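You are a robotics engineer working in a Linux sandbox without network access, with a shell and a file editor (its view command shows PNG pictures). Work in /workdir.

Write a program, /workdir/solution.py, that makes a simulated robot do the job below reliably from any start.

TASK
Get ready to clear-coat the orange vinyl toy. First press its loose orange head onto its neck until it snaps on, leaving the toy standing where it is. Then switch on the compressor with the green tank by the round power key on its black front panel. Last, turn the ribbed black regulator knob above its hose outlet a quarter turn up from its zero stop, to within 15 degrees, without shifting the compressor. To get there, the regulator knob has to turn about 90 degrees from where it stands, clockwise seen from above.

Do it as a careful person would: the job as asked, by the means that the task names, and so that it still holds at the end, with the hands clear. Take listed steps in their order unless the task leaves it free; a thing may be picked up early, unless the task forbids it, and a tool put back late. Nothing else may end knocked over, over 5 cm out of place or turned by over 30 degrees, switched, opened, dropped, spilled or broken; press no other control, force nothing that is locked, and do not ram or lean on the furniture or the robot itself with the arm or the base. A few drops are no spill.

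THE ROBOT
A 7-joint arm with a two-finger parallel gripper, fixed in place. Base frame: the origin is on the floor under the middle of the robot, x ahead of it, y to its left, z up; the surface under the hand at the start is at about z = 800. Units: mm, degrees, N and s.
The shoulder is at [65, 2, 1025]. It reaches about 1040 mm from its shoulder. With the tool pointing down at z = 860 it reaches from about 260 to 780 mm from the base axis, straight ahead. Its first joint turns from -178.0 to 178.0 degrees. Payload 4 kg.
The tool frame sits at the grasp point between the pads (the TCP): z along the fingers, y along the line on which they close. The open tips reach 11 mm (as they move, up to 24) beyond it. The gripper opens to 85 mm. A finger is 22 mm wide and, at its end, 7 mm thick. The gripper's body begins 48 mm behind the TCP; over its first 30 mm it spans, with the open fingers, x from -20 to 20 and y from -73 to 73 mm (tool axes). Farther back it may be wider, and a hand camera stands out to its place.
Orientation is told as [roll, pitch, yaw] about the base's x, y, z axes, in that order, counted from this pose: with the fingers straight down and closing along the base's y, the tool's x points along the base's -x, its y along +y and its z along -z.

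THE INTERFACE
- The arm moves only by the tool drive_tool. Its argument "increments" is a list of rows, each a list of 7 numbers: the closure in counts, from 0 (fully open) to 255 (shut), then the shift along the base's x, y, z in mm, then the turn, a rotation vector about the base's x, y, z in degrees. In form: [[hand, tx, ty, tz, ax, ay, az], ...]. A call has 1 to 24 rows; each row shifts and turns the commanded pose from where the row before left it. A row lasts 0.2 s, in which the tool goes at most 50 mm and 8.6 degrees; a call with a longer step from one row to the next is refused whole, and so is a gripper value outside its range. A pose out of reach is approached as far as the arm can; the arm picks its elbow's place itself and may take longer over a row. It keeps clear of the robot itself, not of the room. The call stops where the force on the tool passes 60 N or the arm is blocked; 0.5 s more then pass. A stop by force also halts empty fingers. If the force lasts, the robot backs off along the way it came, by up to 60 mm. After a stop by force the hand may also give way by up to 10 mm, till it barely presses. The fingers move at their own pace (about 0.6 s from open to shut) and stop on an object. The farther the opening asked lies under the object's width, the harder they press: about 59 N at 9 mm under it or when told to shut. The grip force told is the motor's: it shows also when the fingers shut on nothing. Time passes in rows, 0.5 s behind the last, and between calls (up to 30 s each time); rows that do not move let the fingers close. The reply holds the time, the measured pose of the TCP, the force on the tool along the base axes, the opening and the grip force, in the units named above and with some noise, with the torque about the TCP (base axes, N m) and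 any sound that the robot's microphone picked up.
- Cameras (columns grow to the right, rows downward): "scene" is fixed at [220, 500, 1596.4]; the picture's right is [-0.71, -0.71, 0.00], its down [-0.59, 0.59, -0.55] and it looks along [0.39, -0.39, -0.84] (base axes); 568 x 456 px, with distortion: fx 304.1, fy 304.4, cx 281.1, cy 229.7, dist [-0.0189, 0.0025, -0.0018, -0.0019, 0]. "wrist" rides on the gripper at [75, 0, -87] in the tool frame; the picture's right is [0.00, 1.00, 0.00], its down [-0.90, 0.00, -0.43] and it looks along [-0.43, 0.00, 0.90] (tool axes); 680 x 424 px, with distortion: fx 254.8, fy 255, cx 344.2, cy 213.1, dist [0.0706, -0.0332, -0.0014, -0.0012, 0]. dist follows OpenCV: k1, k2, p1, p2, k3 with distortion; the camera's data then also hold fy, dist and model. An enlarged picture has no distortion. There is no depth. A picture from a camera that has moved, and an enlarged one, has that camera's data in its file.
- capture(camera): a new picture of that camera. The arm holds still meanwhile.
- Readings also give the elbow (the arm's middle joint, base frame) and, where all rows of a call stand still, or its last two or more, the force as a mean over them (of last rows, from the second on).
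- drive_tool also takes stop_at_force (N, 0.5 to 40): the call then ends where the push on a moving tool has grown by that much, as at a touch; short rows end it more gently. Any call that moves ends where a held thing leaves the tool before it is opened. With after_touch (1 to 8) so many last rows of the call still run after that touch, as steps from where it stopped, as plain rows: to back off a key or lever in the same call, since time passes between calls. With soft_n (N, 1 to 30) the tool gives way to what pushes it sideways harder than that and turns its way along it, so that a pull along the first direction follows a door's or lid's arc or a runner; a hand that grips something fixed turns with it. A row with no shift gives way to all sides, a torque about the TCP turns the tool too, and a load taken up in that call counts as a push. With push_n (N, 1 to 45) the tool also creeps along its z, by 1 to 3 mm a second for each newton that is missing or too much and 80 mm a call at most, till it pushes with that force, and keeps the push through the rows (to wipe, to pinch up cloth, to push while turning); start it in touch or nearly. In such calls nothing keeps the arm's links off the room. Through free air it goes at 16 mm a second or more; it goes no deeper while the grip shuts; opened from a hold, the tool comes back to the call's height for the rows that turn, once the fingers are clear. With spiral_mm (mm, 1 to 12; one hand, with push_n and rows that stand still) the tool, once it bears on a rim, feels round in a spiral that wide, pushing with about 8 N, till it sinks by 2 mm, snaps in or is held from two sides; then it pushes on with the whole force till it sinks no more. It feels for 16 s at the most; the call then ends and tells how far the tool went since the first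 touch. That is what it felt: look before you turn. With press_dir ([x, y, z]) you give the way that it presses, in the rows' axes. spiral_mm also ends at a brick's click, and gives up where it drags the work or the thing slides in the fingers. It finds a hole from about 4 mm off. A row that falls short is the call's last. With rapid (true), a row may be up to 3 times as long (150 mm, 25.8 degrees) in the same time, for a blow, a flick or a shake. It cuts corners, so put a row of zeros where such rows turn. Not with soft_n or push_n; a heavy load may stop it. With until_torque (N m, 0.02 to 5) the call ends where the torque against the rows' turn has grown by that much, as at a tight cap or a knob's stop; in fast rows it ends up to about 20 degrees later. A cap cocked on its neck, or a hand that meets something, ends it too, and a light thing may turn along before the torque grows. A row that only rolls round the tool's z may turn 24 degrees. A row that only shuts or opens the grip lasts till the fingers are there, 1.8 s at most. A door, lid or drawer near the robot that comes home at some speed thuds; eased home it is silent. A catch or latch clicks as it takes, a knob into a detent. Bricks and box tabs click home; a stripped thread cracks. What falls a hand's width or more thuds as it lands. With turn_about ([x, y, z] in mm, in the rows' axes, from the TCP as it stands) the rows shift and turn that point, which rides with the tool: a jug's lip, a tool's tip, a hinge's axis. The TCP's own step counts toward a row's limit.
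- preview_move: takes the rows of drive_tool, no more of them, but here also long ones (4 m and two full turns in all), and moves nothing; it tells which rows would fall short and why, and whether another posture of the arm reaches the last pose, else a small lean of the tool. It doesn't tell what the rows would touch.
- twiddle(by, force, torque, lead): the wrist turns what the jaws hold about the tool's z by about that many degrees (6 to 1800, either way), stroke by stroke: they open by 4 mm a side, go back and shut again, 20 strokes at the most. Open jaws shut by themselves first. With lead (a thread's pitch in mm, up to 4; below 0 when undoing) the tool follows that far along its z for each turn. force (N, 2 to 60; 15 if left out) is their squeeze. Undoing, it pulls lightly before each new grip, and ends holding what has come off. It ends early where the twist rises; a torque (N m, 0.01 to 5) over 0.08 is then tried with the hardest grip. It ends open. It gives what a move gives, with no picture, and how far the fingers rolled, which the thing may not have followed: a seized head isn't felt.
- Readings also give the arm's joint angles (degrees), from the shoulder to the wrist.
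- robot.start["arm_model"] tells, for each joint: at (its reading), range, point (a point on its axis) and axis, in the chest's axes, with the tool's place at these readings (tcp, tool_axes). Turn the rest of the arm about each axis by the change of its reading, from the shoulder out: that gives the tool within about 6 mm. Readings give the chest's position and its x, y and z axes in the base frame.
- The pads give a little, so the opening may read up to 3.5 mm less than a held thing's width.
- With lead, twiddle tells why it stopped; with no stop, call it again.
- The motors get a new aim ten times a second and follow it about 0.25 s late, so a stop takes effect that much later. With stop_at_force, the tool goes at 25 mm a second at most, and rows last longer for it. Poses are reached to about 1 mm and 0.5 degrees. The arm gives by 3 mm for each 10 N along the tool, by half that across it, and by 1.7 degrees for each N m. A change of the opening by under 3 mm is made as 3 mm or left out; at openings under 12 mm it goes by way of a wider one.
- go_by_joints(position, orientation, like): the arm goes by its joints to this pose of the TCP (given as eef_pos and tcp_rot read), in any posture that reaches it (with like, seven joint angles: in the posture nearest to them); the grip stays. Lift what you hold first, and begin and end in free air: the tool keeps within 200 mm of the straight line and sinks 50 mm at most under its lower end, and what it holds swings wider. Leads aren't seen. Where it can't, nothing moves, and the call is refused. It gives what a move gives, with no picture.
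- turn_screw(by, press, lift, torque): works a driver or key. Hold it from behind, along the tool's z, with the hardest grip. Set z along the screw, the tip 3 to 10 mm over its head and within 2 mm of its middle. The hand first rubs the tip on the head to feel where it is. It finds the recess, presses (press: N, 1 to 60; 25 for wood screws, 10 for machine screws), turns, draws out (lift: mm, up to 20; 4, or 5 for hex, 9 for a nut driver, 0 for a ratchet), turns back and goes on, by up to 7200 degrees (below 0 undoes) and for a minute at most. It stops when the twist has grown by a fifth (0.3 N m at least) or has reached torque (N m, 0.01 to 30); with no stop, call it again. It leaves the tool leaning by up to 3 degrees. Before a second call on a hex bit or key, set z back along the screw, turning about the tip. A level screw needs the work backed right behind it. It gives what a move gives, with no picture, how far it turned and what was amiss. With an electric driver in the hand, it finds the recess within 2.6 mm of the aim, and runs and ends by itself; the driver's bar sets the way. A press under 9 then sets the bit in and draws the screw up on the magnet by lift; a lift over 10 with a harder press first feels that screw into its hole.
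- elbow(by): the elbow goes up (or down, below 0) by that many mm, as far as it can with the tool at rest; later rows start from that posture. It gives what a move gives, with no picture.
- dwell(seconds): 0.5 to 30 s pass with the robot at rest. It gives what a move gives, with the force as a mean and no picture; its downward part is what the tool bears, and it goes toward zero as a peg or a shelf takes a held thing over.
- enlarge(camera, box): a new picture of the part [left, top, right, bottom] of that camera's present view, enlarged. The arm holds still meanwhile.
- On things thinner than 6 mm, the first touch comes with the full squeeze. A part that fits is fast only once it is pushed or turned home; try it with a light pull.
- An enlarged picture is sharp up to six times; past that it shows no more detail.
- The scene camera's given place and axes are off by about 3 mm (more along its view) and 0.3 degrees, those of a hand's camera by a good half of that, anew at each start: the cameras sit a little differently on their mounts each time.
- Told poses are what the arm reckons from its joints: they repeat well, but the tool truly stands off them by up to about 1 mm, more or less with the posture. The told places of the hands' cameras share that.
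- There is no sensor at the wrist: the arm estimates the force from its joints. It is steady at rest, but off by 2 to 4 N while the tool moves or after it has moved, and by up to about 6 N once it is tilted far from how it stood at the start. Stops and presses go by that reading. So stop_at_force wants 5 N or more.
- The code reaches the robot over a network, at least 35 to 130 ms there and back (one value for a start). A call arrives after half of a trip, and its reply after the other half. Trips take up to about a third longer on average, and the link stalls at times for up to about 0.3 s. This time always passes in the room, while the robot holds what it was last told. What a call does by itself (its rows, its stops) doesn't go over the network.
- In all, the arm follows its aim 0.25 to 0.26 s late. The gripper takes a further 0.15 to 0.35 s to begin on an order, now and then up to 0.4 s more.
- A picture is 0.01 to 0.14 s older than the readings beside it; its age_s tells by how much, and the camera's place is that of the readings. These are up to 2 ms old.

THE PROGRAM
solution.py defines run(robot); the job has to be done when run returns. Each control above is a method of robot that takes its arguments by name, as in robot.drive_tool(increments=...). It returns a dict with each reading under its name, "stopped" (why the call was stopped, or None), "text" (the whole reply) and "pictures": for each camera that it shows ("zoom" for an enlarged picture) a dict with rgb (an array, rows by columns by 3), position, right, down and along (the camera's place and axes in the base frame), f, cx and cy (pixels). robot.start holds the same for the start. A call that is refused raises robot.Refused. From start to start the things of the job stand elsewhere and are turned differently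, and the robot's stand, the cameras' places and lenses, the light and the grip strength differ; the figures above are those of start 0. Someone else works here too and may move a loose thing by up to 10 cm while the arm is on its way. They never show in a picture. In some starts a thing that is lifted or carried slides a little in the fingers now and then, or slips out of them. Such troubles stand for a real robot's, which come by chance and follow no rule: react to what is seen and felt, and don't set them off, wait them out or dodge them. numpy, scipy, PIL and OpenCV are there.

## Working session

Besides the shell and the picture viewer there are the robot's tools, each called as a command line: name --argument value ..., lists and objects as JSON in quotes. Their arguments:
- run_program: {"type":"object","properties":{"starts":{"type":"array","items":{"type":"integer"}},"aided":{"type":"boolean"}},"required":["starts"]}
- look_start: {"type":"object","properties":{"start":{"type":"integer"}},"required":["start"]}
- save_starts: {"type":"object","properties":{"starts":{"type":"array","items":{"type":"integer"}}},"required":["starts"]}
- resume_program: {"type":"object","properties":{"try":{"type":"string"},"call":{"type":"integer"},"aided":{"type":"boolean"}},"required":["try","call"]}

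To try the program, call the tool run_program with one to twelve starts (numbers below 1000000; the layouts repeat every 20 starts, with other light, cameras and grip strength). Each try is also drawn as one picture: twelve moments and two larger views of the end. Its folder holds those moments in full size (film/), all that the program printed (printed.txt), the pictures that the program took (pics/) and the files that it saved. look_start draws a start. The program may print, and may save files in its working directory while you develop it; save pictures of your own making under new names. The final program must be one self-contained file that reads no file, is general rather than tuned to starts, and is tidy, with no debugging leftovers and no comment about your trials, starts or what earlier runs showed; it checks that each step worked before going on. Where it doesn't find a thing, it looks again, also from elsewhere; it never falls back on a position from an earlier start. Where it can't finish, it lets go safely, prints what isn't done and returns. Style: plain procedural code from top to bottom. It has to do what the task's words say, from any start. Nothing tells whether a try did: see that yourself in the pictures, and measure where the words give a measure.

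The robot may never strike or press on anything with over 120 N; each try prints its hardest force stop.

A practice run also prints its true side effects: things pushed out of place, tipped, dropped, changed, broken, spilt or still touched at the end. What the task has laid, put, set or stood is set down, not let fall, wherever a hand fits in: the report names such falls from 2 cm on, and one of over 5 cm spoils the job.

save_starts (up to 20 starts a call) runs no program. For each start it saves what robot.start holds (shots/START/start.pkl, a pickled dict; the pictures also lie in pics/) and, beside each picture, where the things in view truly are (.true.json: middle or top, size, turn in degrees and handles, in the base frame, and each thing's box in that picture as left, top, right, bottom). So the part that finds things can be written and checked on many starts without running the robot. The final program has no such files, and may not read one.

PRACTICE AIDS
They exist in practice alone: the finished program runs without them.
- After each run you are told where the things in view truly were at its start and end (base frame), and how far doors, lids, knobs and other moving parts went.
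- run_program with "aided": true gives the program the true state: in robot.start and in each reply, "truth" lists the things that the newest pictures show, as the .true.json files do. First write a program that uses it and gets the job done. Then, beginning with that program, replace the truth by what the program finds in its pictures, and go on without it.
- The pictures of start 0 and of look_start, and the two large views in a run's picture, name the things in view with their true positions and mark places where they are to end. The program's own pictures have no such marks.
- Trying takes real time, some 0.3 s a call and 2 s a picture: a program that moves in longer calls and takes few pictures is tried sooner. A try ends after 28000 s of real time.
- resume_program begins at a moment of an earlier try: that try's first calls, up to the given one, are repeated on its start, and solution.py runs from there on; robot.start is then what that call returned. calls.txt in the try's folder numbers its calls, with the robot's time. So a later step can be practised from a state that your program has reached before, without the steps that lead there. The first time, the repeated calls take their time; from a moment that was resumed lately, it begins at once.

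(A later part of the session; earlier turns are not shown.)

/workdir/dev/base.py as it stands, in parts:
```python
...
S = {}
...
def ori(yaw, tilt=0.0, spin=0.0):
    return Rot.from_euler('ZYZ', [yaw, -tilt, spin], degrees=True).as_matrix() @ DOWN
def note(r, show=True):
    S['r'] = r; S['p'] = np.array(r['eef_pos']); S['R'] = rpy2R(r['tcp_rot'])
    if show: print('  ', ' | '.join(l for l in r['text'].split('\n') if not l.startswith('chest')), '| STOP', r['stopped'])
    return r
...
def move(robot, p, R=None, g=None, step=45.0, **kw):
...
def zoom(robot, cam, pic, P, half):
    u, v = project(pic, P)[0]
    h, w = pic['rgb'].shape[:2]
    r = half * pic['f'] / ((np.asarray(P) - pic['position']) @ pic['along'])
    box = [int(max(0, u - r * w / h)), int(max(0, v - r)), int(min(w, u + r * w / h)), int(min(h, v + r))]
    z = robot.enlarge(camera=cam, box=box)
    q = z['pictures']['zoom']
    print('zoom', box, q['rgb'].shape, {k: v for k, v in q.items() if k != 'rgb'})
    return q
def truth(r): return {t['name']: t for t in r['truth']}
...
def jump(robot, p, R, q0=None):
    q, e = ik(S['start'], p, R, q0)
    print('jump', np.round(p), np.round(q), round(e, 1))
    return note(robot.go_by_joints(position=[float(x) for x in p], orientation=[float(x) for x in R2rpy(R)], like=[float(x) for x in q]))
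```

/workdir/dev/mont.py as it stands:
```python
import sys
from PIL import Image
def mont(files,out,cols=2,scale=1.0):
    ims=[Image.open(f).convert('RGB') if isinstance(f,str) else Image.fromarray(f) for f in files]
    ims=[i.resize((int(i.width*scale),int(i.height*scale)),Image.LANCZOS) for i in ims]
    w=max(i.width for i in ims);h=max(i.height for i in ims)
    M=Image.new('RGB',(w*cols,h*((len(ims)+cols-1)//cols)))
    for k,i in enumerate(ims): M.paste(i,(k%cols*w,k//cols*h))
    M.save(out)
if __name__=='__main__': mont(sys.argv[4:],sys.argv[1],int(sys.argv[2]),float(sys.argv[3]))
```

run_program --starts '[0]' --aided true

```text
start 0: the program ran to its end; ended at 54 s after 31 calls; force stops 0; side effects: none; picture: runs/003_start0/film.png
truly, at the start (base frame, mm): orange vinyl toy middle [740.0, 251.0, 831.0], turned 60.0 degrees; compressor power key middle [369.0, 586.0, 965.0], slid to -0.0 (shut 0.0, open 2.0); regulator knob middle [500.0, 591.0, 984.0], turned to 0.0 degrees (shut 0.0, open 280.0); orange toy head middle [490.0, 130.0, 828.0], turned 0.0 degrees
truly, at the end (base frame, mm): orange vinyl toy middle [740.0, 251.0, 831.0], turned 60.0 degrees; compressor power key middle [369.0, 586.0, 965.0], slid to -0.0 (shut 0.0, open 2.0); regulator knob middle [500.0, 591.0, 984.0], turned to 0.0 degrees (shut 0.0, open 280.0); compressor middle [425.0, 641.0, 952.0], turned 0.0 degrees; spray trigger middle [450.0, 425.0, 897.0], slid to -0.0 (shut 0.0, open 3.0); whole airbrush middle [450.0, 414.0, 877.0], turned 0.0 degrees; drain lever middle [442.0, 578.0, 850.0], turned to -0.0 degrees (shut 0.0, open 90.0); compressor plug middle [295.0, 818.0, 950.0], turned 0.0 degrees; airbrush stand middle [440.0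, 425.0, 846.0], turned 0.0 degrees; compressor cord middle [338.0, 756.0, 866.0]; air hose middle [452.0, 395.0, 813.0]; blue paint bottle cap middle [705.0, 565.0, 865.0], turned 0.0 degrees; paint mixer plug middle [650.0, 818.0, 950.0], turned 0.0 degrees; mixer pad middle [675.0, 680.0, 868.0], slid to -0.0 (shut 0.0, open 3.0); blue paint bottle middle [705.0, 565.0, 834.0], turned 0.0 degrees; paint mixer middle [675.0, 680.0, 830.0], turned 0.0 degrees
truly, parts that move: compressor power key slides from 0 (shut) to 2 (open) mm: -0 at the start, -0 to -0 on the way, -0 at the end; regulator knob turns from 0 (shut) to 280 (open) degrees: 0 at the start, 0 to 0 on the way, 0 at the end; spray trigger slides from 0 (shut) to 3 (open) mm: -0 at the start, -0 to -0 on the way, -0 at the end; drain lever turns from 0 (shut) to 90 (open) degrees: -0 at the start, -0 to -0 on the way, -0 at the end; mixer pad slides from 0 (shut) to 3 (open) mm: -0 at the start, -0 to -0 on the way, -0 at the end
0019, -0.0024]), 'down': array([-0.0029, -0.3507, -0.9365]), 'along': array([ 0.001 ,  0.9365, -0.3507]), 'f': 1369.6, 'cx': 512.9, 'cy': 161.1, 'age_s': 0.052}
jump [ 493.  455. 1114.] [ 19.  41.  -0.  73. -71.  83. 113.] 0.0
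   t: 48.4 | eef_pos: [492.6, 455.3, 1114.1] | tcp_rot: [0.7, 70.2, -69.5] | ft_force: [-1.4, -1.0, -1.2] | ft_torque: [0.15, 0.13, 0.08] | gripper_width: 84.8 | gripper_force: 0.1 | joint angles: [19.4, 40.5, 1.3, 73.2, -72.0, 83.7, 113.1] | elbow: [318.8, 85.9, 1345.0] | STOP None
zoom [166, 102, 519, 322] (423, 680, 3) {'position': array([ 512.1,  400.7, 1213.8]), 'right': array([0.9409, 0.3388, 0.0053]), 'down': array([ 0.2442, -0.6675, -0.7034]), 'along': array([-0.2347,  0.6631, -0.7108]), 'f': 496.4, 'cx': 342.2, 'cy': 213.4, 'age_s': 0.034}
zoom [326, 201, 452, 280] (423, 680, 3) {'position': array([ 512.1,  400.7, 1213.7]), 'right': array([0.9409, 0.3387, 0.0052]), 'down': array([ 0.2441, -0.6675, -0.7035]), 'along': array([-0.2347,  0.6632, -0.7107]), 'f': 1371.4, 'cx': 101.6, 'cy': 65.0, 'age_s': 0.024}
zoom [242, 176, 374, 259] (423, 680, 3) {'position': array([ 512.1,  400.7, 1213.7]), 'right': array([0.941 , 0.3386, 0.0051]), 'down': array([ 0.244 , -0.6675, -0.7035]), 'along': array([-0.2348,  0.6632, -0.7107]), 'f': 1303.5, 'cx': 522.2, 'cy': 189.1, 'age_s': 0.037}
jump [ 430.  543. 1162.] [ 47.  26.  -0.  61. -20.  63.  37.] 0.0
   t: 53.3 | eef_pos: [429.8, 543.4, 1162.1] | tcp_rot: [-0.2, 34.9, -100.1] | ft_force: [-1.3, -0.3, -0.1] | ft_torque: [0.09, -0.04, 0.06] | gripper_width: 84.8 | gripper_force: 0.1 | joint angles: [47.3, 26.4, 0.2, 61.0, -20.5, 63.7, 37.2] | elbow: [191.1, 134.1, 1402.0] | STOP None
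zoom [154, 94, 533, 330] (423, 680, 3) {'position': array([ 432.6,  553.9, 1276.1]), 'right': array([ 0.9845, -0.175 , -0.0017]), 'down': array([-0.1729, -0.9711, -0.1642]), 'along': array([ 0.0271,  0.162 , -0.9864]), 'f': 463.6, 'cx': 340.3, 'cy': 213.0, 'age_s': 0.025}
zoom [334, 174, 458, 252] (423, 680, 3) {'position': array([ 432.7,  553.8, 1276.1]), 'right': array([ 0.9845, -0.175 , -0.0017]), 'down': array([-0.1729, -0.9711, -0.1642]), 'along': array([ 0.0271,  0.162 , -0.9864]), 'f': 1387.2, 'cx': 61.2, 'cy': 212.2, 'age_s': 0.048}
zoom [239, 186, 382, 275] (423, 680, 3) {'position': array([ 432.7,  553.8, 1276. ]), 'right': array([ 0.9845, -0.175 , -0.0018]), 'down': array([-0.1729, -0.9711, -0.1643]), 'along': array([ 0.027 ,  0.162 , -0.9864]), 'f': 1218.1, 'cx': 498.1, 'cy': 128.9, 'age_s': 0.028}
```

```bash
cd /workdir; Z=(runs/003_start0/pics/*zoom*.png); echo ${Z[@]##*/}; python3 dev/mont.py m.png 3 1 ${Z[@]:0:5};  python3 dev/mont.py m2.png 3 1 ${Z[@]:5:12}
```

```text
001_zoom.png 006_zoom.png 008_zoom.png 011_zoom.png 013_zoom.png 018_zoom.png 019_zoom.png 020_zoom.png 024_zoom.png 025_zoom.png 026_zoom.png 029_zoom.png 030_zoom.png 031_zoom.png 035_zoom.png 036_zoom.png 037_zoom.png
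```

View /workdir/m.png

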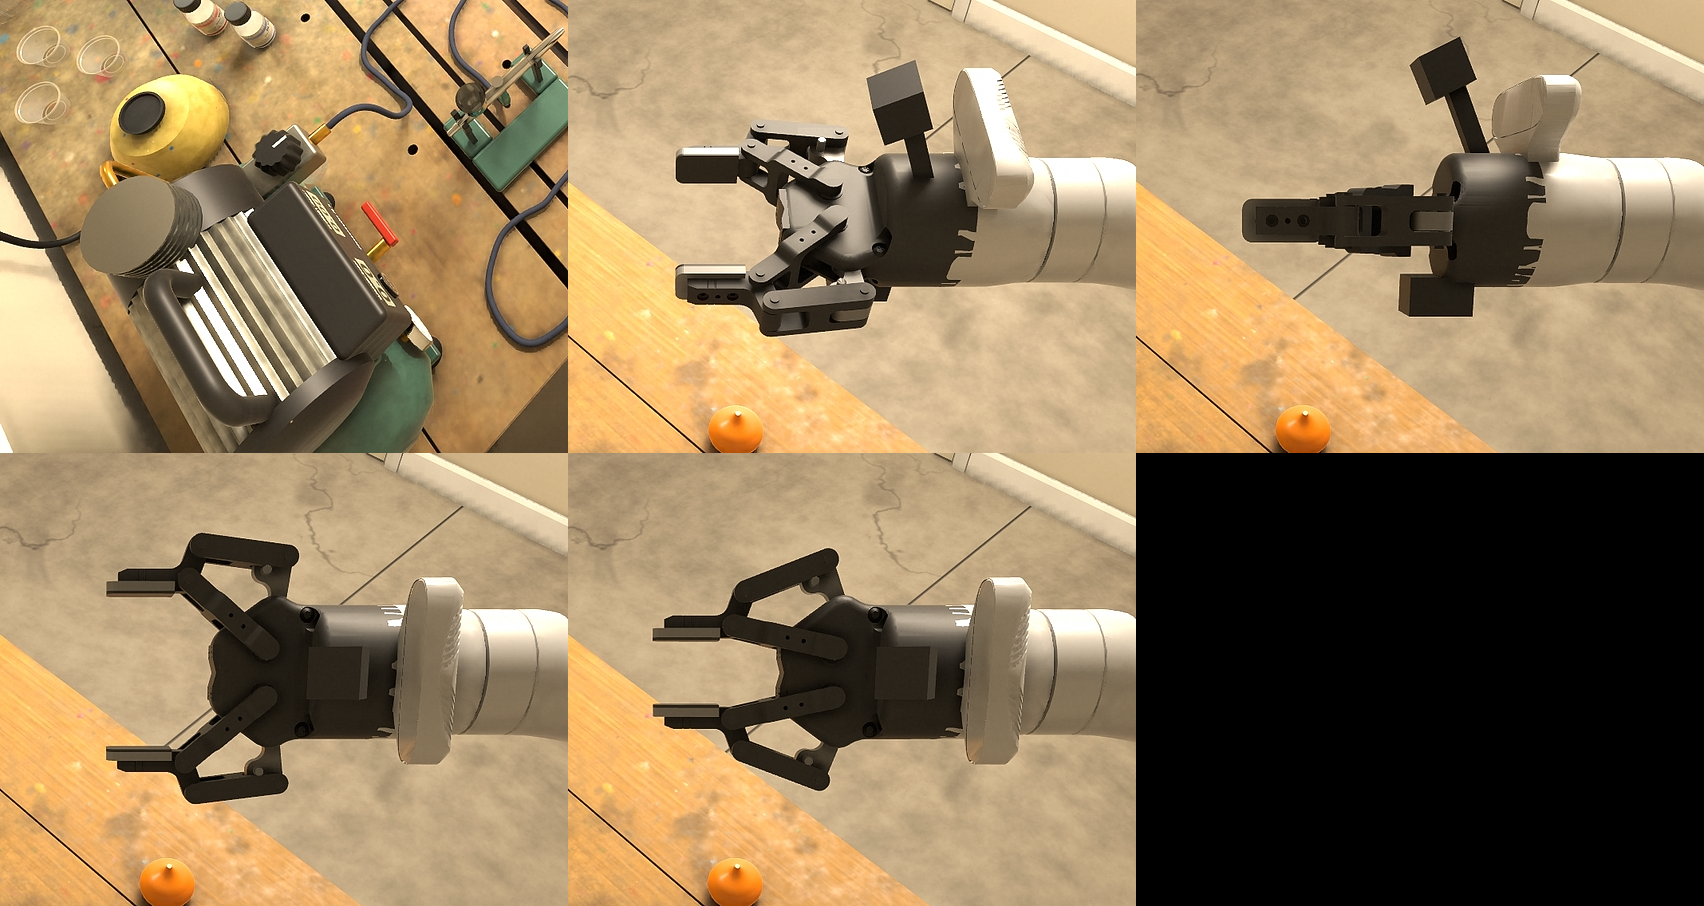

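View /workdir/m2.png

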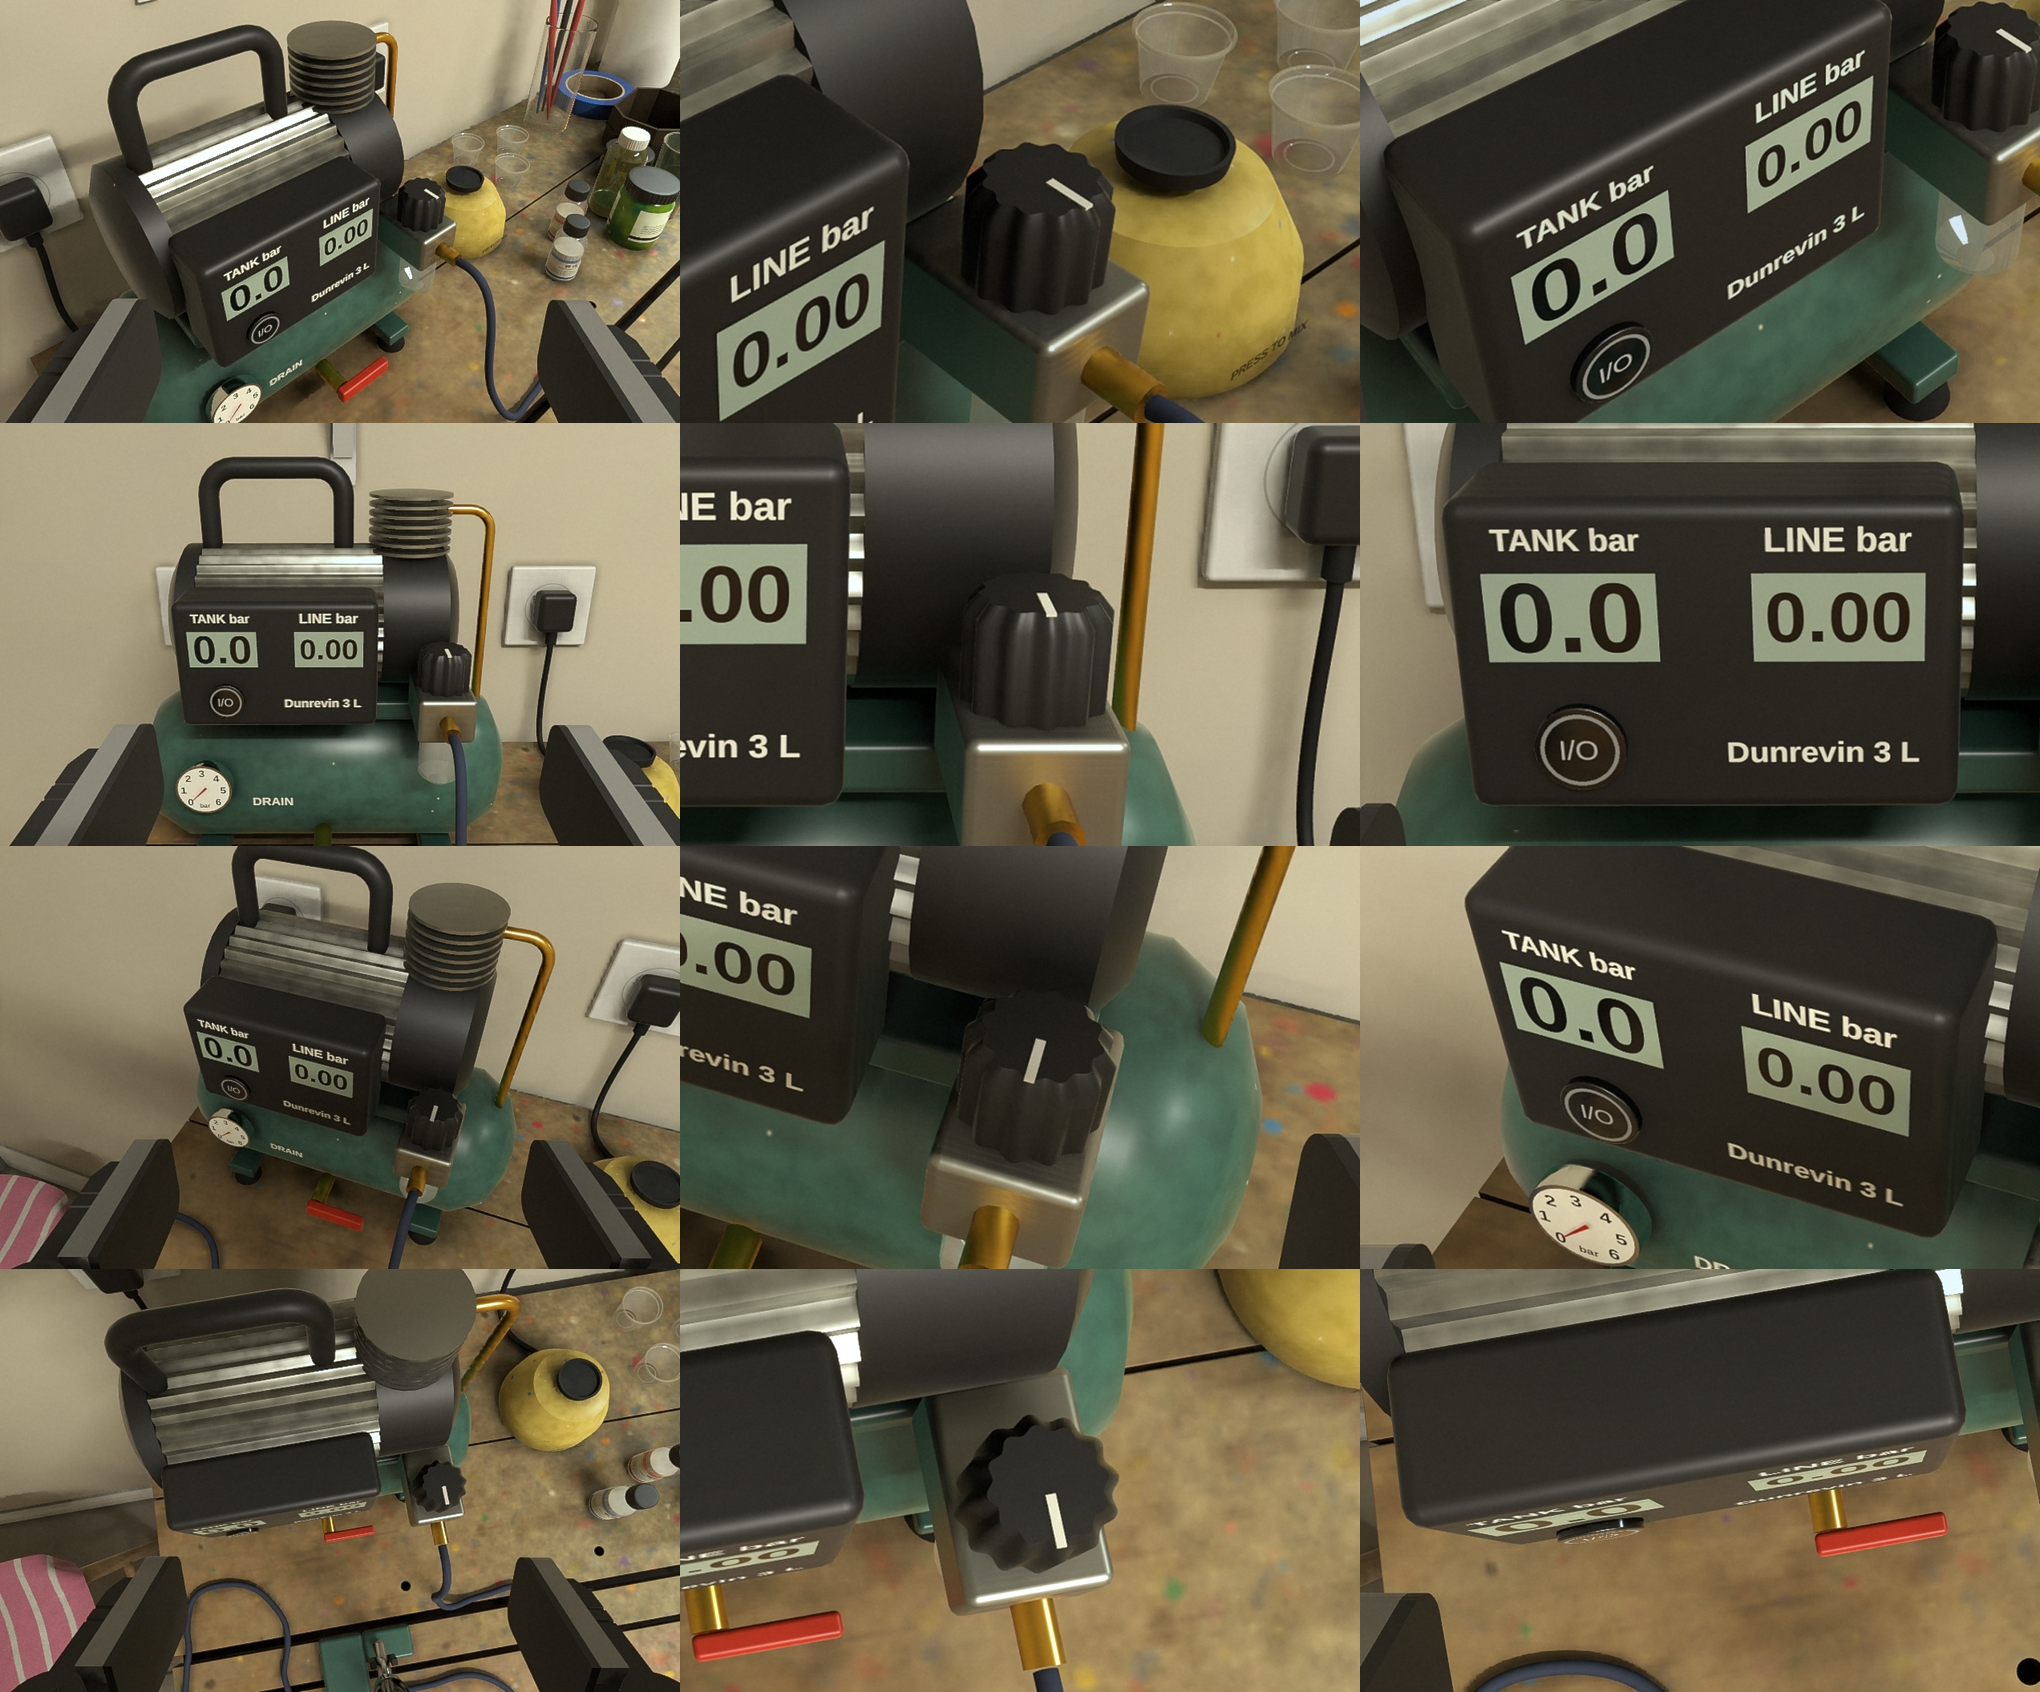

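```bash
cd /workdir; cat > dev/util.py <<'EOF'
import json, numpy as np, cv2, glob, pickle, sys
from PIL import Image
from base import *
from mont import mont
np.set_printoptions(precision=2,suppress=True,linewidth=170)
def load(path):
    path=path.replace('.png','')
    d=json.load(open(path+'.json'))
    d={k:(np.array(v,float) if isinstance(v,list) else v) for k,v in d.items()}
    d['rgb']=np.array(Image.open(path+'.png').convert('RGB'))
    return d
def ray(p,uv):
    K=np.array([[p['f'],0,p['cx']],[0,p.get('fy',p['f']),p['cy']],[0,0,1]],float)
    n=cv2.undistortPoints(np.array(uv,float).reshape(-1,1,2),K,np.array(p.get('dist',np.zeros(5)),float))[:,0]
    d=n[:,:1]*p['right']+n[:,1:]*p['down']+p['along']
    return d/np.linalg.norm(d,axis=1,keepdims=True)
def tri(ps,uvs):
    A=np.zeros((3,3));b=np.zeros(3);Ms=[]
    for p,uv in zip(ps,uvs):
        d=ray(p,uv)[0];M=np.eye(3)-np.outer(d,d);A+=M;b+=M@p['position'];Ms.append(M)
    X=np.linalg.solve(A,b)
    return X,np.array([np.linalg.norm(M@(X-p['position'])) for M,p in zip(Ms,ps)])
def onplane(p,uv,n,c):
    d=ray(p,uv);n=np.array(n,float)
    return p['position']+d*((c-p['position']@n)/(d@n))[:,None]
EOF
cat > t.py <<'EOF'
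import sys; sys.path.insert(0,'dev')
from util import *
L=lambda *ns:[load(f'runs/003_start0/pics/{n:03d}_zoom') for n in ns]
P=L(20,26,31)
U=[[(151,277),(307,190),(314,256),(168,344),(385,147),(513,76),(509,139),(388,212),(255,367)],
[(120,151),(296,151),(300,238),(130,239),(391,150),(566,150),(564,238),(393,238),(219,327)],
[(139,116),(292,153),(304,222),(157,185),(380,176),(551,225),(549,291),(387,245),(239,268)]]
for i in range(9): print(*tri(P,[u[i] for u in U]))
K=L(19,25,30,36)
print('knob c',*tri(K,[(368,181),(362,170),(361,194),(371,225)]))
print('knob e',*tri(K,[(410,207),(372,193),(349,236),(381,278)]))
print('panel c',*tri(K,[(227,152),(165,42),(168,47),(180,240)]))
print('block fl',*tri(K,[(366,351),(293,324),(250,323),(276,335)]))
print('block fr',*tri(K,[(467,285),(447,324),(406,355),(430,305)]))
F=L(18,24,29,35)
print('filter',*tri(F,[(332,41),(411,70),(459,61),(415,32)]))
print('gauge',*tri(F[:3],[(237,407),(203,365),(228,284)]))
print('lever',*tri([F[0],F[2],F[3]],[(364,379),(335,368),(349,264)]))
print(onplane(F[1],[(369,70),(454,70),(275,34),(200,70),(353,70),(152,330),(502,330),(300,121)],[0,1,0],660))
print(onplane(K[3],[(306,222),(438,226),(371,160),(375,288)],[0,0,1],996))
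print(onplane(K[1],[(281,200),(434,200),(282,270),(429,270)],[0,1,0],591))
print(onplane(P[1],[(85,85),(600,85),(116,378),(596,378)],[0,1,0],587))
EOF
python3 t.py
```

```text
[ 350.34  585.52 1006.61] [0.73 0.54 0.23]
[ 390.51  585.89 1006.58] [1.02 0.55 0.7 ]
[390.61 585.55 984.61] [0.84 0.52 0.4 ]
[350.7  584.77 984.72] [0.66 0.63 0.31]
[ 412.54  585.62 1006.82] [1.1  0.46 0.77]
[ 453.03  585.44 1006.47] [0.94 0.58 0.43]
[452.99 585.69 984.44] [0.51 0.43 0.31]
[412.59 585.33 984.81] [0.71 0.36 0.4 ]
[370.15 583.57 962.05] [1.03 0.7  0.49]
knob c [502.08 587.   995.08] [1.12 0.34 0.88 0.89]
knob e [502.13 575.79 994.78] [0.76 0.21 0.87 0.62]
panel c [ 460.02  586.9  1023.08] [0.99 0.57 0.67 0.56]
block fl [485.44 568.86 968.33] [0.38 1.27 1.49 2.22]
block fr [518.41 570.2  968.22] [0.82 0.43 1.49 0.83]
filter [ 487.28  664.59 1075.91] [1.88 1.09 0.46 0.57]
gauge [347.57 593.29 893.32] [1.66 0.87 0.83]
lever [443.86 576.69 847.11] [0.98 1.47 0.64]
[[ 458.71  660.   1077.52]
 [ 514.88  660.   1077.37]
 [ 397.68  660.   1100.27]
 [ 347.15  660.   1077.81]
 [ 448.15  660.   1077.54]
 [ 290.58  660.    878.81]
 [ 566.56  660.    877.81]
 [ 412.14  660.   1043.83]]
[[489.3  589.03 996.  ]
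 [515.67 583.5  996.  ]
 [505.1  599.35 996.  ]
 [500.31 573.31 996.  ]]
[[486.06 591.   987.03]
 [518.49 591.   986.92]
 [487.03 591.   970.65]
 [518.73 591.   970.54]]
[[ 343.89  587.   1022.54]
 [ 460.73  587.   1022.19]
 [ 343.08  587.    947.09]
 [ 461.25  587.    946.68]]
```

```bash
cd /workdir; grep -o "gripper_width: [0-9.]*" runs/003_start0/printed.txt | head -8; python3 - <<'EOF'
s=open('dev/base.py').read()
s=s.replace("""    print('zoom', box, q['rgb'].shape, {k: v for k, v in q.items() if k != 'rgb'})\n""","")
s=s.replace("""if not l.startswith('chest'))""","""if not l.startswith(('chest','elbow','joints allow'))).replace('gripper_','').replace('joint angles','q')""")
open('dev/base.py','w').write(s)
EOF
cat dev/base.py > solution.py; cat >> solution.py <<'EOF'
def wz(robot,P,half):
    pic=robot.capture(camera='wrist')['pictures']['wrist']
    return zoom(robot,'wrist',pic,P,half)
def run(robot):
    S['start']=robot.start
    note(robot.start)
    toy=np.array([740,251,831.]); head=np.array([490,130,824.])
    sc=robot.start['pictures']['scene']
    R=ori(20,80,180)
    jump(robot,[450,150,1100],ori(20,0,180))
    jump(robot,[600,190,930],R,[20,40,0,130,0,-60,0])
    wz(robot,toy,50)
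    R=ori(17,30,180)
    jump(robot,head-R[:,2]*60+[0,0,60],R,[20,30,0,130,0,-10,0])
    wz(robot,head,50)
    move(robot,head-R[:,2]*60,R)
    move(robot,head-R[:,2]*5,R,step=15)
    wz(robot,head,45)
    note(robot.drive_tool(increments=[[255,0,0,0,0,0,0]]*2)); S['g']=255
    wz(robot,head,45)
    move(robot,S['p']+[0,0,150],step=25)
    wz(robot,S['p']+S['R'][:,2]*5,45)
    for R in (ori(45,85,90),ori(45,85,0),ori(45,85,45)):
        jump(robot,[450,250,1200],R,[20,0,0,110,0,-30,0])
        zoom(robot,'scene',sc,S['p'],50)
        wz(robot,S['p']+S['R'][:,2]*5,45)
    R=ori(20,30,180)
    top=np.array([740,251,862+24.])-R[:,2]*5
    jump(robot,top+[-65,-24,80],R)
    move(robot,top+[-65,-24,20],R)
    wz(robot,toy+[0,0,15],50)
    move(robot,top+[0,0,20],R)
    move(robot,top+[0,0,5],R,step=5)
    zoom(robot,'scene',sc,toy+[0,0,30],80)
    for i in range(12):
        r=note(robot.drive_tool(increments=[[255,0,0,-1,0,0,0]]*2+[[255,0,0,0,0,0,0]]*2))
        if r['ft_force'][2]>45: break
    zoom(robot,'scene',sc,toy+[0,0,30],80)
    move(robot,S['p']+[0,0,1])
    note(robot.drive_tool(increments=[[0,0,0,0,0,0,0]]*2)); S['g']=0
    move(robot,S['p']-R[:,2]*80)
    wz(robot,toy+[0,0,50],60)
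    zoom(robot,'scene',sc,toy+[0,0,30],80)
EOF
```

```text
gripper_width: 85.2
gripper_width: 85.2
gripper_width: 85.2
gripper_width: 85.2
gripper_width: 85.2
gripper_width: 35.6
gripper_width: 84.8
gripper_width: 84.8
```

run_program --starts '[0]' --aided true

```text
start 0: the program crashed; ended at 31 s after 18 calls; force stops 0; side effects: toy orange/cap is still touched; picture: runs/004_start0/film.png
truly, at the start (base frame, mm): orange vinyl toy middle [740.0, 251.0, 831.0], turned 60.0 degrees; compressor power key middle [369.0, 586.0, 965.0], slid to -0.0 (shut 0.0, open 2.0); regulator knob middle [500.0, 591.0, 984.0], turned to 0.0 degrees (shut 0.0, open 280.0); orange toy head middle [490.0, 130.0, 828.0], turned 0.0 degrees
truly, at the end (base frame, mm): orange vinyl toy middle [740.0, 251.0, 831.0], turned 60.0 degrees; compressor power key middle [369.0, 586.0, 965.0], slid to -0.0 (shut 0.0, open 2.0); regulator knob middle [500.0, 591.0, 984.0], turned to 0.0 degrees (shut 0.0, open 280.0); orange toy head middle [490.0, 129.0, 978.0], turned 1.0 degrees; spray trigger middle [450.0, 425.0, 897.0], slid to -0.0 (shut 0.0, open 3.0); air hose middle [452.0, 395.0, 813.0]; whole airbrush middle [450.0, 414.0, 877.0], turned 0.0 degrees; airbrush stand middle [440.0, 425.0, 846.0], turned 0.0 degrees
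truly, parts that move: compressor power key slides from 0 (shut) to 2 (open) mm: -0 at the start, -0 to -0 on the way, -0 at the end; regulator knob turns from 0 (shut) to 280 (open) degrees: 0 at the start, 0 to 0 on the way, 0 at the end; spray trigger slides from 0 (shut) to 3 (open) mm: -0 at the start, -0 to -0 on the way, -0 at the end; drain lever turns from 0 (shut) to 90 (open) degrees: -0 at the start, -0 to -0 on the way, -0 at the end
  50.   0. 140.   2. -90.   0.] 0.0
   t: 18.1 | eef_pos: [600.3, 190.0, 929.8] | tcp_rot: [0.5, 80.1, -159.6] | ft_force: [0.8, 2.3, -0.2] | ft_torque: [0.15, 0.02, 0.18] | width: 85.2 | force: 0.0 | q: [17.8, 50.6, -0.9, 139.9, 1.3, -90.5, 1.0] | STOP None
jump [461. 121. 936.] [ 16.   8.  -0. 131.  -2.  11.   2.] 0.0
   t: 24.2 | eef_pos: [461.3, 120.8, 936.1] | tcp_rot: [0.1, 30.0, -163.1] | ft_force: [0.6, 1.4, -0.1] | ft_torque: [-0.03, 0.05, 0.07] | width: 85.2 | force: 0.1 | q: [15.9, 8.0, -0.6, 131.0, -0.1, 11.1, 0.5] | STOP None
   t: 25.3 | eef_pos: [461.2, 121.8, 875.5] | tcp_rot: [0.1, 30.0, -163.0] | ft_force: [-0.2, 1.0, 0.2] | ft_torque: [0.06, 0.11, 0.22] | width: 85.2 | force: 0.1 | q: [16.5, 17.5, -0.1, 136.4, 0.4, -3.9, -0.1] | STOP None
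   t: 26.7 | eef_pos: [487.6, 129.2, 828.9] | tcp_rot: [0.1, 29.9, -163.1] | ft_force: [0.0, 0.4, 0.7] | ft_torque: [0.02, 0.14, 0.18] | width: 85.2 | force: 0.0 | q: [16.5, 27.9, 0.0, 134.4, 0.4, -12.3, -0.1] | STOP None
   t: 29.0 | eef_pos: [487.7, 129.2, 829.1] | tcp_rot: [0.1, 30.0, -162.6] | ft_force: [-0.3, -0.4, -0.2] | mean force: [-0.29, -0.21, 0.05] | ft_torque: [0.23, -0.03, 0.12] | width: 57.6 | force: 58.4 | q: [16.0, 27.9, -0.4, 134.4, 0.9, -12.3, 0.1] | STOP None
   t: 31.1 | eef_pos: [487.5, 129.1, 979.3] | tcp_rot: [-0.3, 30.0, -162.9] | ft_force: [0.0, 1.0, -0.7] | ft_torque: [-0.02, -0.04, -0.02] | width: 57.6 | force: 58.3 | q: [11.2, 6.4, -5.3, 122.1, -0.4, 21.5, 1.3] | STOP None
jump [ 450  250 1200] [  10.   -7.    0.  141.   49.  -49. -124.] 0.0
Traceback (most recent call last):
  File "solution.py", line 89, in run
    jump(robot,[450,250,1200],R,[20,0,0,110,0,-30,0])
    ~~~~^^^^^^^^^^^^^^^^^^^^^^^^^^^^^^^^^^^^^^^^^^^^^
  File "solution.py", line 65, in jump
    return note(robot.go_by_joints(position=[float(x) for x in p], orientation=[float(x) for x in R2rpy(R)], like=[float(x) for x in q]))
                ~~~~~~~~~~~~~~~~~~^^^^^^^^^^^^^^^^^^^^^^^^^^^^^^^^^^^^^^^^^^^^^^^^^^^^^^^^^^^^^^^^^^^^^^^^^^^^^^^^^^^^^^^^^^^^^^^^^^^^^^
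Refused: it found no way there; nothing moved
```

```bash
cd /workdir; python3 - <<'EOF'
s=open('solution.py').read()
s=s.replace("""    for R in (ori(45,85,90),ori(45,85,0),ori(45,85,45)):
        jump(robot,[450,250,1200],R,[20,0,0,110,0,-30,0])
""","""    for R in (ori(30,90,180),ori(30,90,120),ori(30,90,45),ori(30,90,180)):
        move(robot,[560,290,1200],R)
""").replace("jump(robot,top+[-65,-24,80],R)","move(robot,top+[-65,-24,80],R)")
open('solution.py','w').write(s)
EOF
```

```text
(no output)
```

run_program --starts '[0]' --aided true

```text
start 0: the program ran to its end; ended at 71 s after 59 calls; force stops 0; side effects: none; picture: runs/005_start0/film.png
truly, at the start (base frame, mm): orange vinyl toy middle [740.0, 251.0, 831.0], turned 60.0 degrees; compressor power key middle [369.0, 586.0, 965.0], slid to -0.0 (shut 0.0, open 2.0); regulator knob middle [500.0, 591.0, 984.0], turned to 0.0 degrees (shut 0.0, open 280.0); orange toy head middle [490.0, 130.0, 828.0], turned 0.0 degrees
truly, at the end (base frame, mm): orange vinyl toy middle [740.0, 251.0, 831.0], turned 59.0 degrees; compressor power key middle [369.0, 586.0, 965.0], slid to -0.0 (shut 0.0, open 2.0); regulator knob middle [500.0, 591.0, 984.0], turned to 0.0 degrees (shut 0.0, open 280.0); orange toy head middle [740.0, 251.0, 890.0], turned 4.0 degrees; needle case middle [855.0, 434.0, 808.0], turned 159.0 degrees; air valve middle [931.0, 386.0, 806.0], turned 141.0 degrees; spray trigger middle [450.0, 425.0, 897.0], slid to -0.0 (shut 0.0, open 3.0); chuck nut middle [925.0, 414.0, 804.0], turned -91.0 degrees; whole airbrush middle [450.0, 414.0, 877.0], turned 0.0 degrees; air hose middle [452.0, 395.0, 813.0]; airbrush handle middle [976.0, 357.0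, 806.0], turned 84.0 degrees; spring guide middle [947.0, 406.0, 805.0], turned 99.0 degrees; blue paint bottle cap middle [705.0, 565.0, 865.0], turned 0.0 degrees; green paint jar cap middle [814.0, 547.0, 872.0], turned 75.0 degrees; needle guide middle [939.0, 429.0, 803.0], turned -84.0 degrees; airbrush trigger middle [918.0, 458.0, 807.0], turned 0.0 degrees
truly, parts that move: compressor power key slides from 0 (shut) to 2 (open) mm: -0 at the start, -0 to -0 on the way, -0 at the end; regulator knob turns from 0 (shut) to 280 (open) degrees: 0 at the start, 0 to 0 on the way, 0 at the end; spray trigger slides from 0 (shut) to 3 (open) mm: -0 at the start, -0 to -0 on the way, -0 at the end; drain lever turns from 0 (shut) to 90 (open) degrees: -0 at the start, -0 to -0 on the way, -0 at the end
rot: [0.0, 30.2, -160.3] | ft_force: [-0.1, 1.4, 5.9] | mean force: [-0.24, 1.51, 5.88] | ft_torque: [-0.08, 0.14, 0.08] | width: 57.2 | force: 58.4 | q: [29.5, 45.8, 17.1, 76.9, -24.0, 29.9, 16.8] | STOP None
   t: 59.8 | eef_pos: [737.6, 250.3, 888.4] | tcp_rot: [0.1, 30.2, -160.2] | ft_force: [-0.6, 1.3, 7.4] | mean force: [-0.67, 1.39, 7.38] | ft_torque: [0.05, 0.02, 0.14] | width: 57.2 | force: 57.6 | q: [29.6, 45.8, 17.3, 76.8, -23.8, 30.1, 16.7] | STOP None
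   t: 61.1 | eef_pos: [737.7, 250.4, 888.2] | tcp_rot: [0.1, 30.3, -160.2] | ft_force: [-1.4, 1.1, 9.3] | mean force: [-1.37, 0.99, 9.37] | ft_torque: [0.05, 0.0, 0.13] | width: 57.2 | force: 57.7 | q: [29.5, 45.8, 17.1, 76.9, -23.9, 29.8, 16.8] | STOP None
   t: 62.5 | eef_pos: [737.6, 250.6, 887.2] | tcp_rot: [-0.1, 30.0, -160.3] | ft_force: [-3.3, 0.9, 12.5] | mean force: [-3.11, 0.73, 12.05] | ft_torque: [0.03, 0.25, 0.14] | width: 57.2 | force: 57.8 | q: [29.5, 46.0, 17.1, 76.6, -23.9, 30.2, 16.7] | heard: snap | STOP None
   t: 63.9 | eef_pos: [737.6, 250.7, 887.2] | tcp_rot: [-0.1, 30.1, -160.3] | ft_force: [-3.6, 0.5, 14.0] | mean force: [-3.6, 0.49, 14.1] | ft_torque: [0.02, 0.22, 0.15] | width: 57.2 | force: 58.1 | q: [29.4, 45.9, 17.0, 76.7, -23.9, 30.0, 16.8] | STOP None
   t: 65.3 | eef_pos: [737.8, 250.7, 887.1] | tcp_rot: [-0.1, 30.3, -160.3] | ft_force: [-4.0, 0.0, 16.0] | mean force: [-4.14, 0.09, 16.1] | ft_torque: [0.06, 0.2, 0.16] | width: 57.2 | force: 58.0 | q: [29.3, 45.9, 16.9, 76.9, -24.0, 29.7, 16.9] | STOP None
   t: 66.6 | eef_pos: [738.0, 250.7, 887.1] | tcp_rot: [-0.1, 30.4, -160.3] | ft_force: [-5.5, -0.6, 18.4] | mean force: [-5.52, -0.54, 18.41] | ft_torque: [0.06, 0.19, 0.18] | width: 57.2 | force: 58.3 | q: [29.3, 45.9, 16.7, 77.0, -24.0, 29.4, 17.0] | STOP None
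   t: 67.5 | eef_pos: [738.0, 250.7, 887.0] | tcp_rot: [-0.1, 30.5, -160.3] | ft_force: [-5.2, -0.4, 17.2] | ft_torque: [0.06, 0.14, 0.16] | width: 57.2 | force: 57.7 | q: [29.3, 45.9, 16.7, 77.0, -24.0, 29.4, 17.0] | STOP None
   t: 69.5 | eef_pos: [738.5, 250.6, 886.8] | tcp_rot: [-0.1, 30.4, -160.3] | ft_force: [-0.5, 0.4, 1.2] | mean force: [-0.29, 0.82, 1.78] | ft_torque: [0.15, 0.08, 0.19] | width: 85.2 | force: 0.0 | q: [29.2, 45.9, 16.6, 76.9, -23.9, 29.5, 17.0] | STOP None
   t: 70.5 | eef_pos: [698.7, 236.3, 942.6] | tcp_rot: [0.1, 30.0, -160.2] | ft_force: [-0.4, 2.0, -0.6] | ft_torque: [-0.1, -0.21, 0.06] | width: 85.2 | force: 0.1 | q: [31.4, 37.2, 18.7, 82.8, -21.3, 32.7, 15.6] | STOP None
```

```bash
cd /workdir; tail -20 runs/005_start0/printed.txt | head -13 | sed 's/| q: \[[^]]*\]//; s/| ft_torque[^|]*//' | cut -c1-220;  Z=(runs/005_start0/pics/*zoom*.png); echo ${Z[@]##*/}; python3 dev/mont.py m.png 4 0.62 ${Z[@]}; cat runs/005_start0/calls.txt | cut -c1-100 | sed -n 34,46p
```

```text
   t: 44.0 | eef_pos: [559.9, 290.3, 1200.4] | tcp_rot: [-150.3, 89.9, 59.7] | ft_force: [0.9, 1.6, -1.4] | width: 57.2 | force: 58.0  | STOP None
   t: 46.7 | eef_pos: [673.1, 226.6, 970.6] | tcp_rot: [-0.1, 30.0, -160.4] | ft_force: [-1.8, 0.2, -0.5] | width: 57.2 | force: 57.2  | STOP None
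   t: 47.7 | eef_pos: [672.2, 226.0, 909.6] | tcp_rot: [-0.1, 30.2, -159.8] | ft_force: [-0.4, 1.9, 1.5] | width: 57.2 | force: 58.0  | STOP None
   t: 48.8 | eef_pos: [738.7, 250.5, 909.5] | tcp_rot: [-0.1, 30.0, -159.9] | ft_force: [-0.5, 1.2, -2.1] | width: 57.2 | force: 57.7  | STOP None
   t: 50.0 | eef_pos: [736.7, 249.4, 895.6] | tcp_rot: [-0.1, 30.1, -160.3] | ft_force: [-0.9, 1.4, 1.1] | width: 57.2 | force: 57.5  | STOP None
   t: 51.5 | eef_pos: [737.4, 249.6, 894.1] | tcp_rot: [-0.1, 30.1, -160.3] | ft_force: [-0.2, 0.5, 1.4] | mean force: [-0.2, 0.45, 1.35] | width: 57.2 | force: 57.6  | STOP None
   t: 52.9 | eef_pos: [736.8, 250.4, 892.1] | tcp_rot: [-0.1, 30.1, -160.3] | ft_force: [0.4, 1.4, 1.6] | mean force: [0.22, 1.42, 1.5] | width: 57.2 | force: 57.0  | STOP None
   t: 54.2 | eef_pos: [737.2, 250.5, 890.1] | tcp_rot: [-0.1, 30.1, -160.3] | ft_force: [-0.7, 2.0, 0.8] | mean force: [-0.61, 1.88, 0.79] | width: 57.2 | force: 57.5  | STOP None
   t: 55.6 | eef_pos: [736.6, 250.1, 889.0] | tcp_rot: [-0.1, 30.1, -160.4] | ft_force: [0.0, 2.2, 2.4] | mean force: [-0.1, 2.15, 2.1] | width: 57.2 | force: 57.8  | STOP None
   t: 57.0 | eef_pos: [736.6, 250.3, 888.8] | tcp_rot: [-0.1, 30.1, -160.4] | ft_force: [0.0, 2.0, 4.0] | mean force: [0.01, 2.01, 4.01] | width: 57.2 | force: 57.7  | STOP None
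   t: 58.4 | eef_pos: [737.4, 250.2, 888.5] | tcp_rot: [0.0, 30.2, -160.3] | ft_force: [-0.1, 1.4, 5.9] | mean force: [-0.24, 1.51, 5.88] | width: 57.2 | force: 58.4  | STOP None
   t: 59.8 | eef_pos: [737.6, 250.3, 888.4] | tcp_rot: [0.1, 30.2, -160.2] | ft_force: [-0.6, 1.3, 7.4] | mean force: [-0.67, 1.39, 7.38] | width: 57.2 | force: 57.6  | STOP None
   t: 61.1 | eef_pos: [737.7, 250.4, 888.2] | tcp_rot: [0.1, 30.3, -160.2] | ft_force: [-1.4, 1.1, 9.3] | mean force: [-1.37, 0.99, 9.37] | width: 57.2 | force: 57.7  | STOP None
006_zoom.png 010_zoom.png 014_zoom.png 017_zoom.png 021_zoom.png 023_zoom.png 025_zoom.png 028_zoom.png 030_zoom.png 032_zoom.png 034_zoom.png 037_zoom.png 039_zoom.png 043_zoom.png 047_zoom.png 063_zoom.png 068_zoom.png 069_zoom.png
34 46.7 s drive_tool
35 47.7 s drive_tool
36 47.8 s capture
37 47.9 s enlarge
38 48.8 s drive_tool
39 50.0 s drive_tool
40 50.1 s enlarge
41 51.5 s drive_tool
42 52.9 s drive_tool
43 54.2 s drive_tool
44 55.6 s drive_tool
45 57.0 s drive_tool
46 58.4 s drive_tool
```

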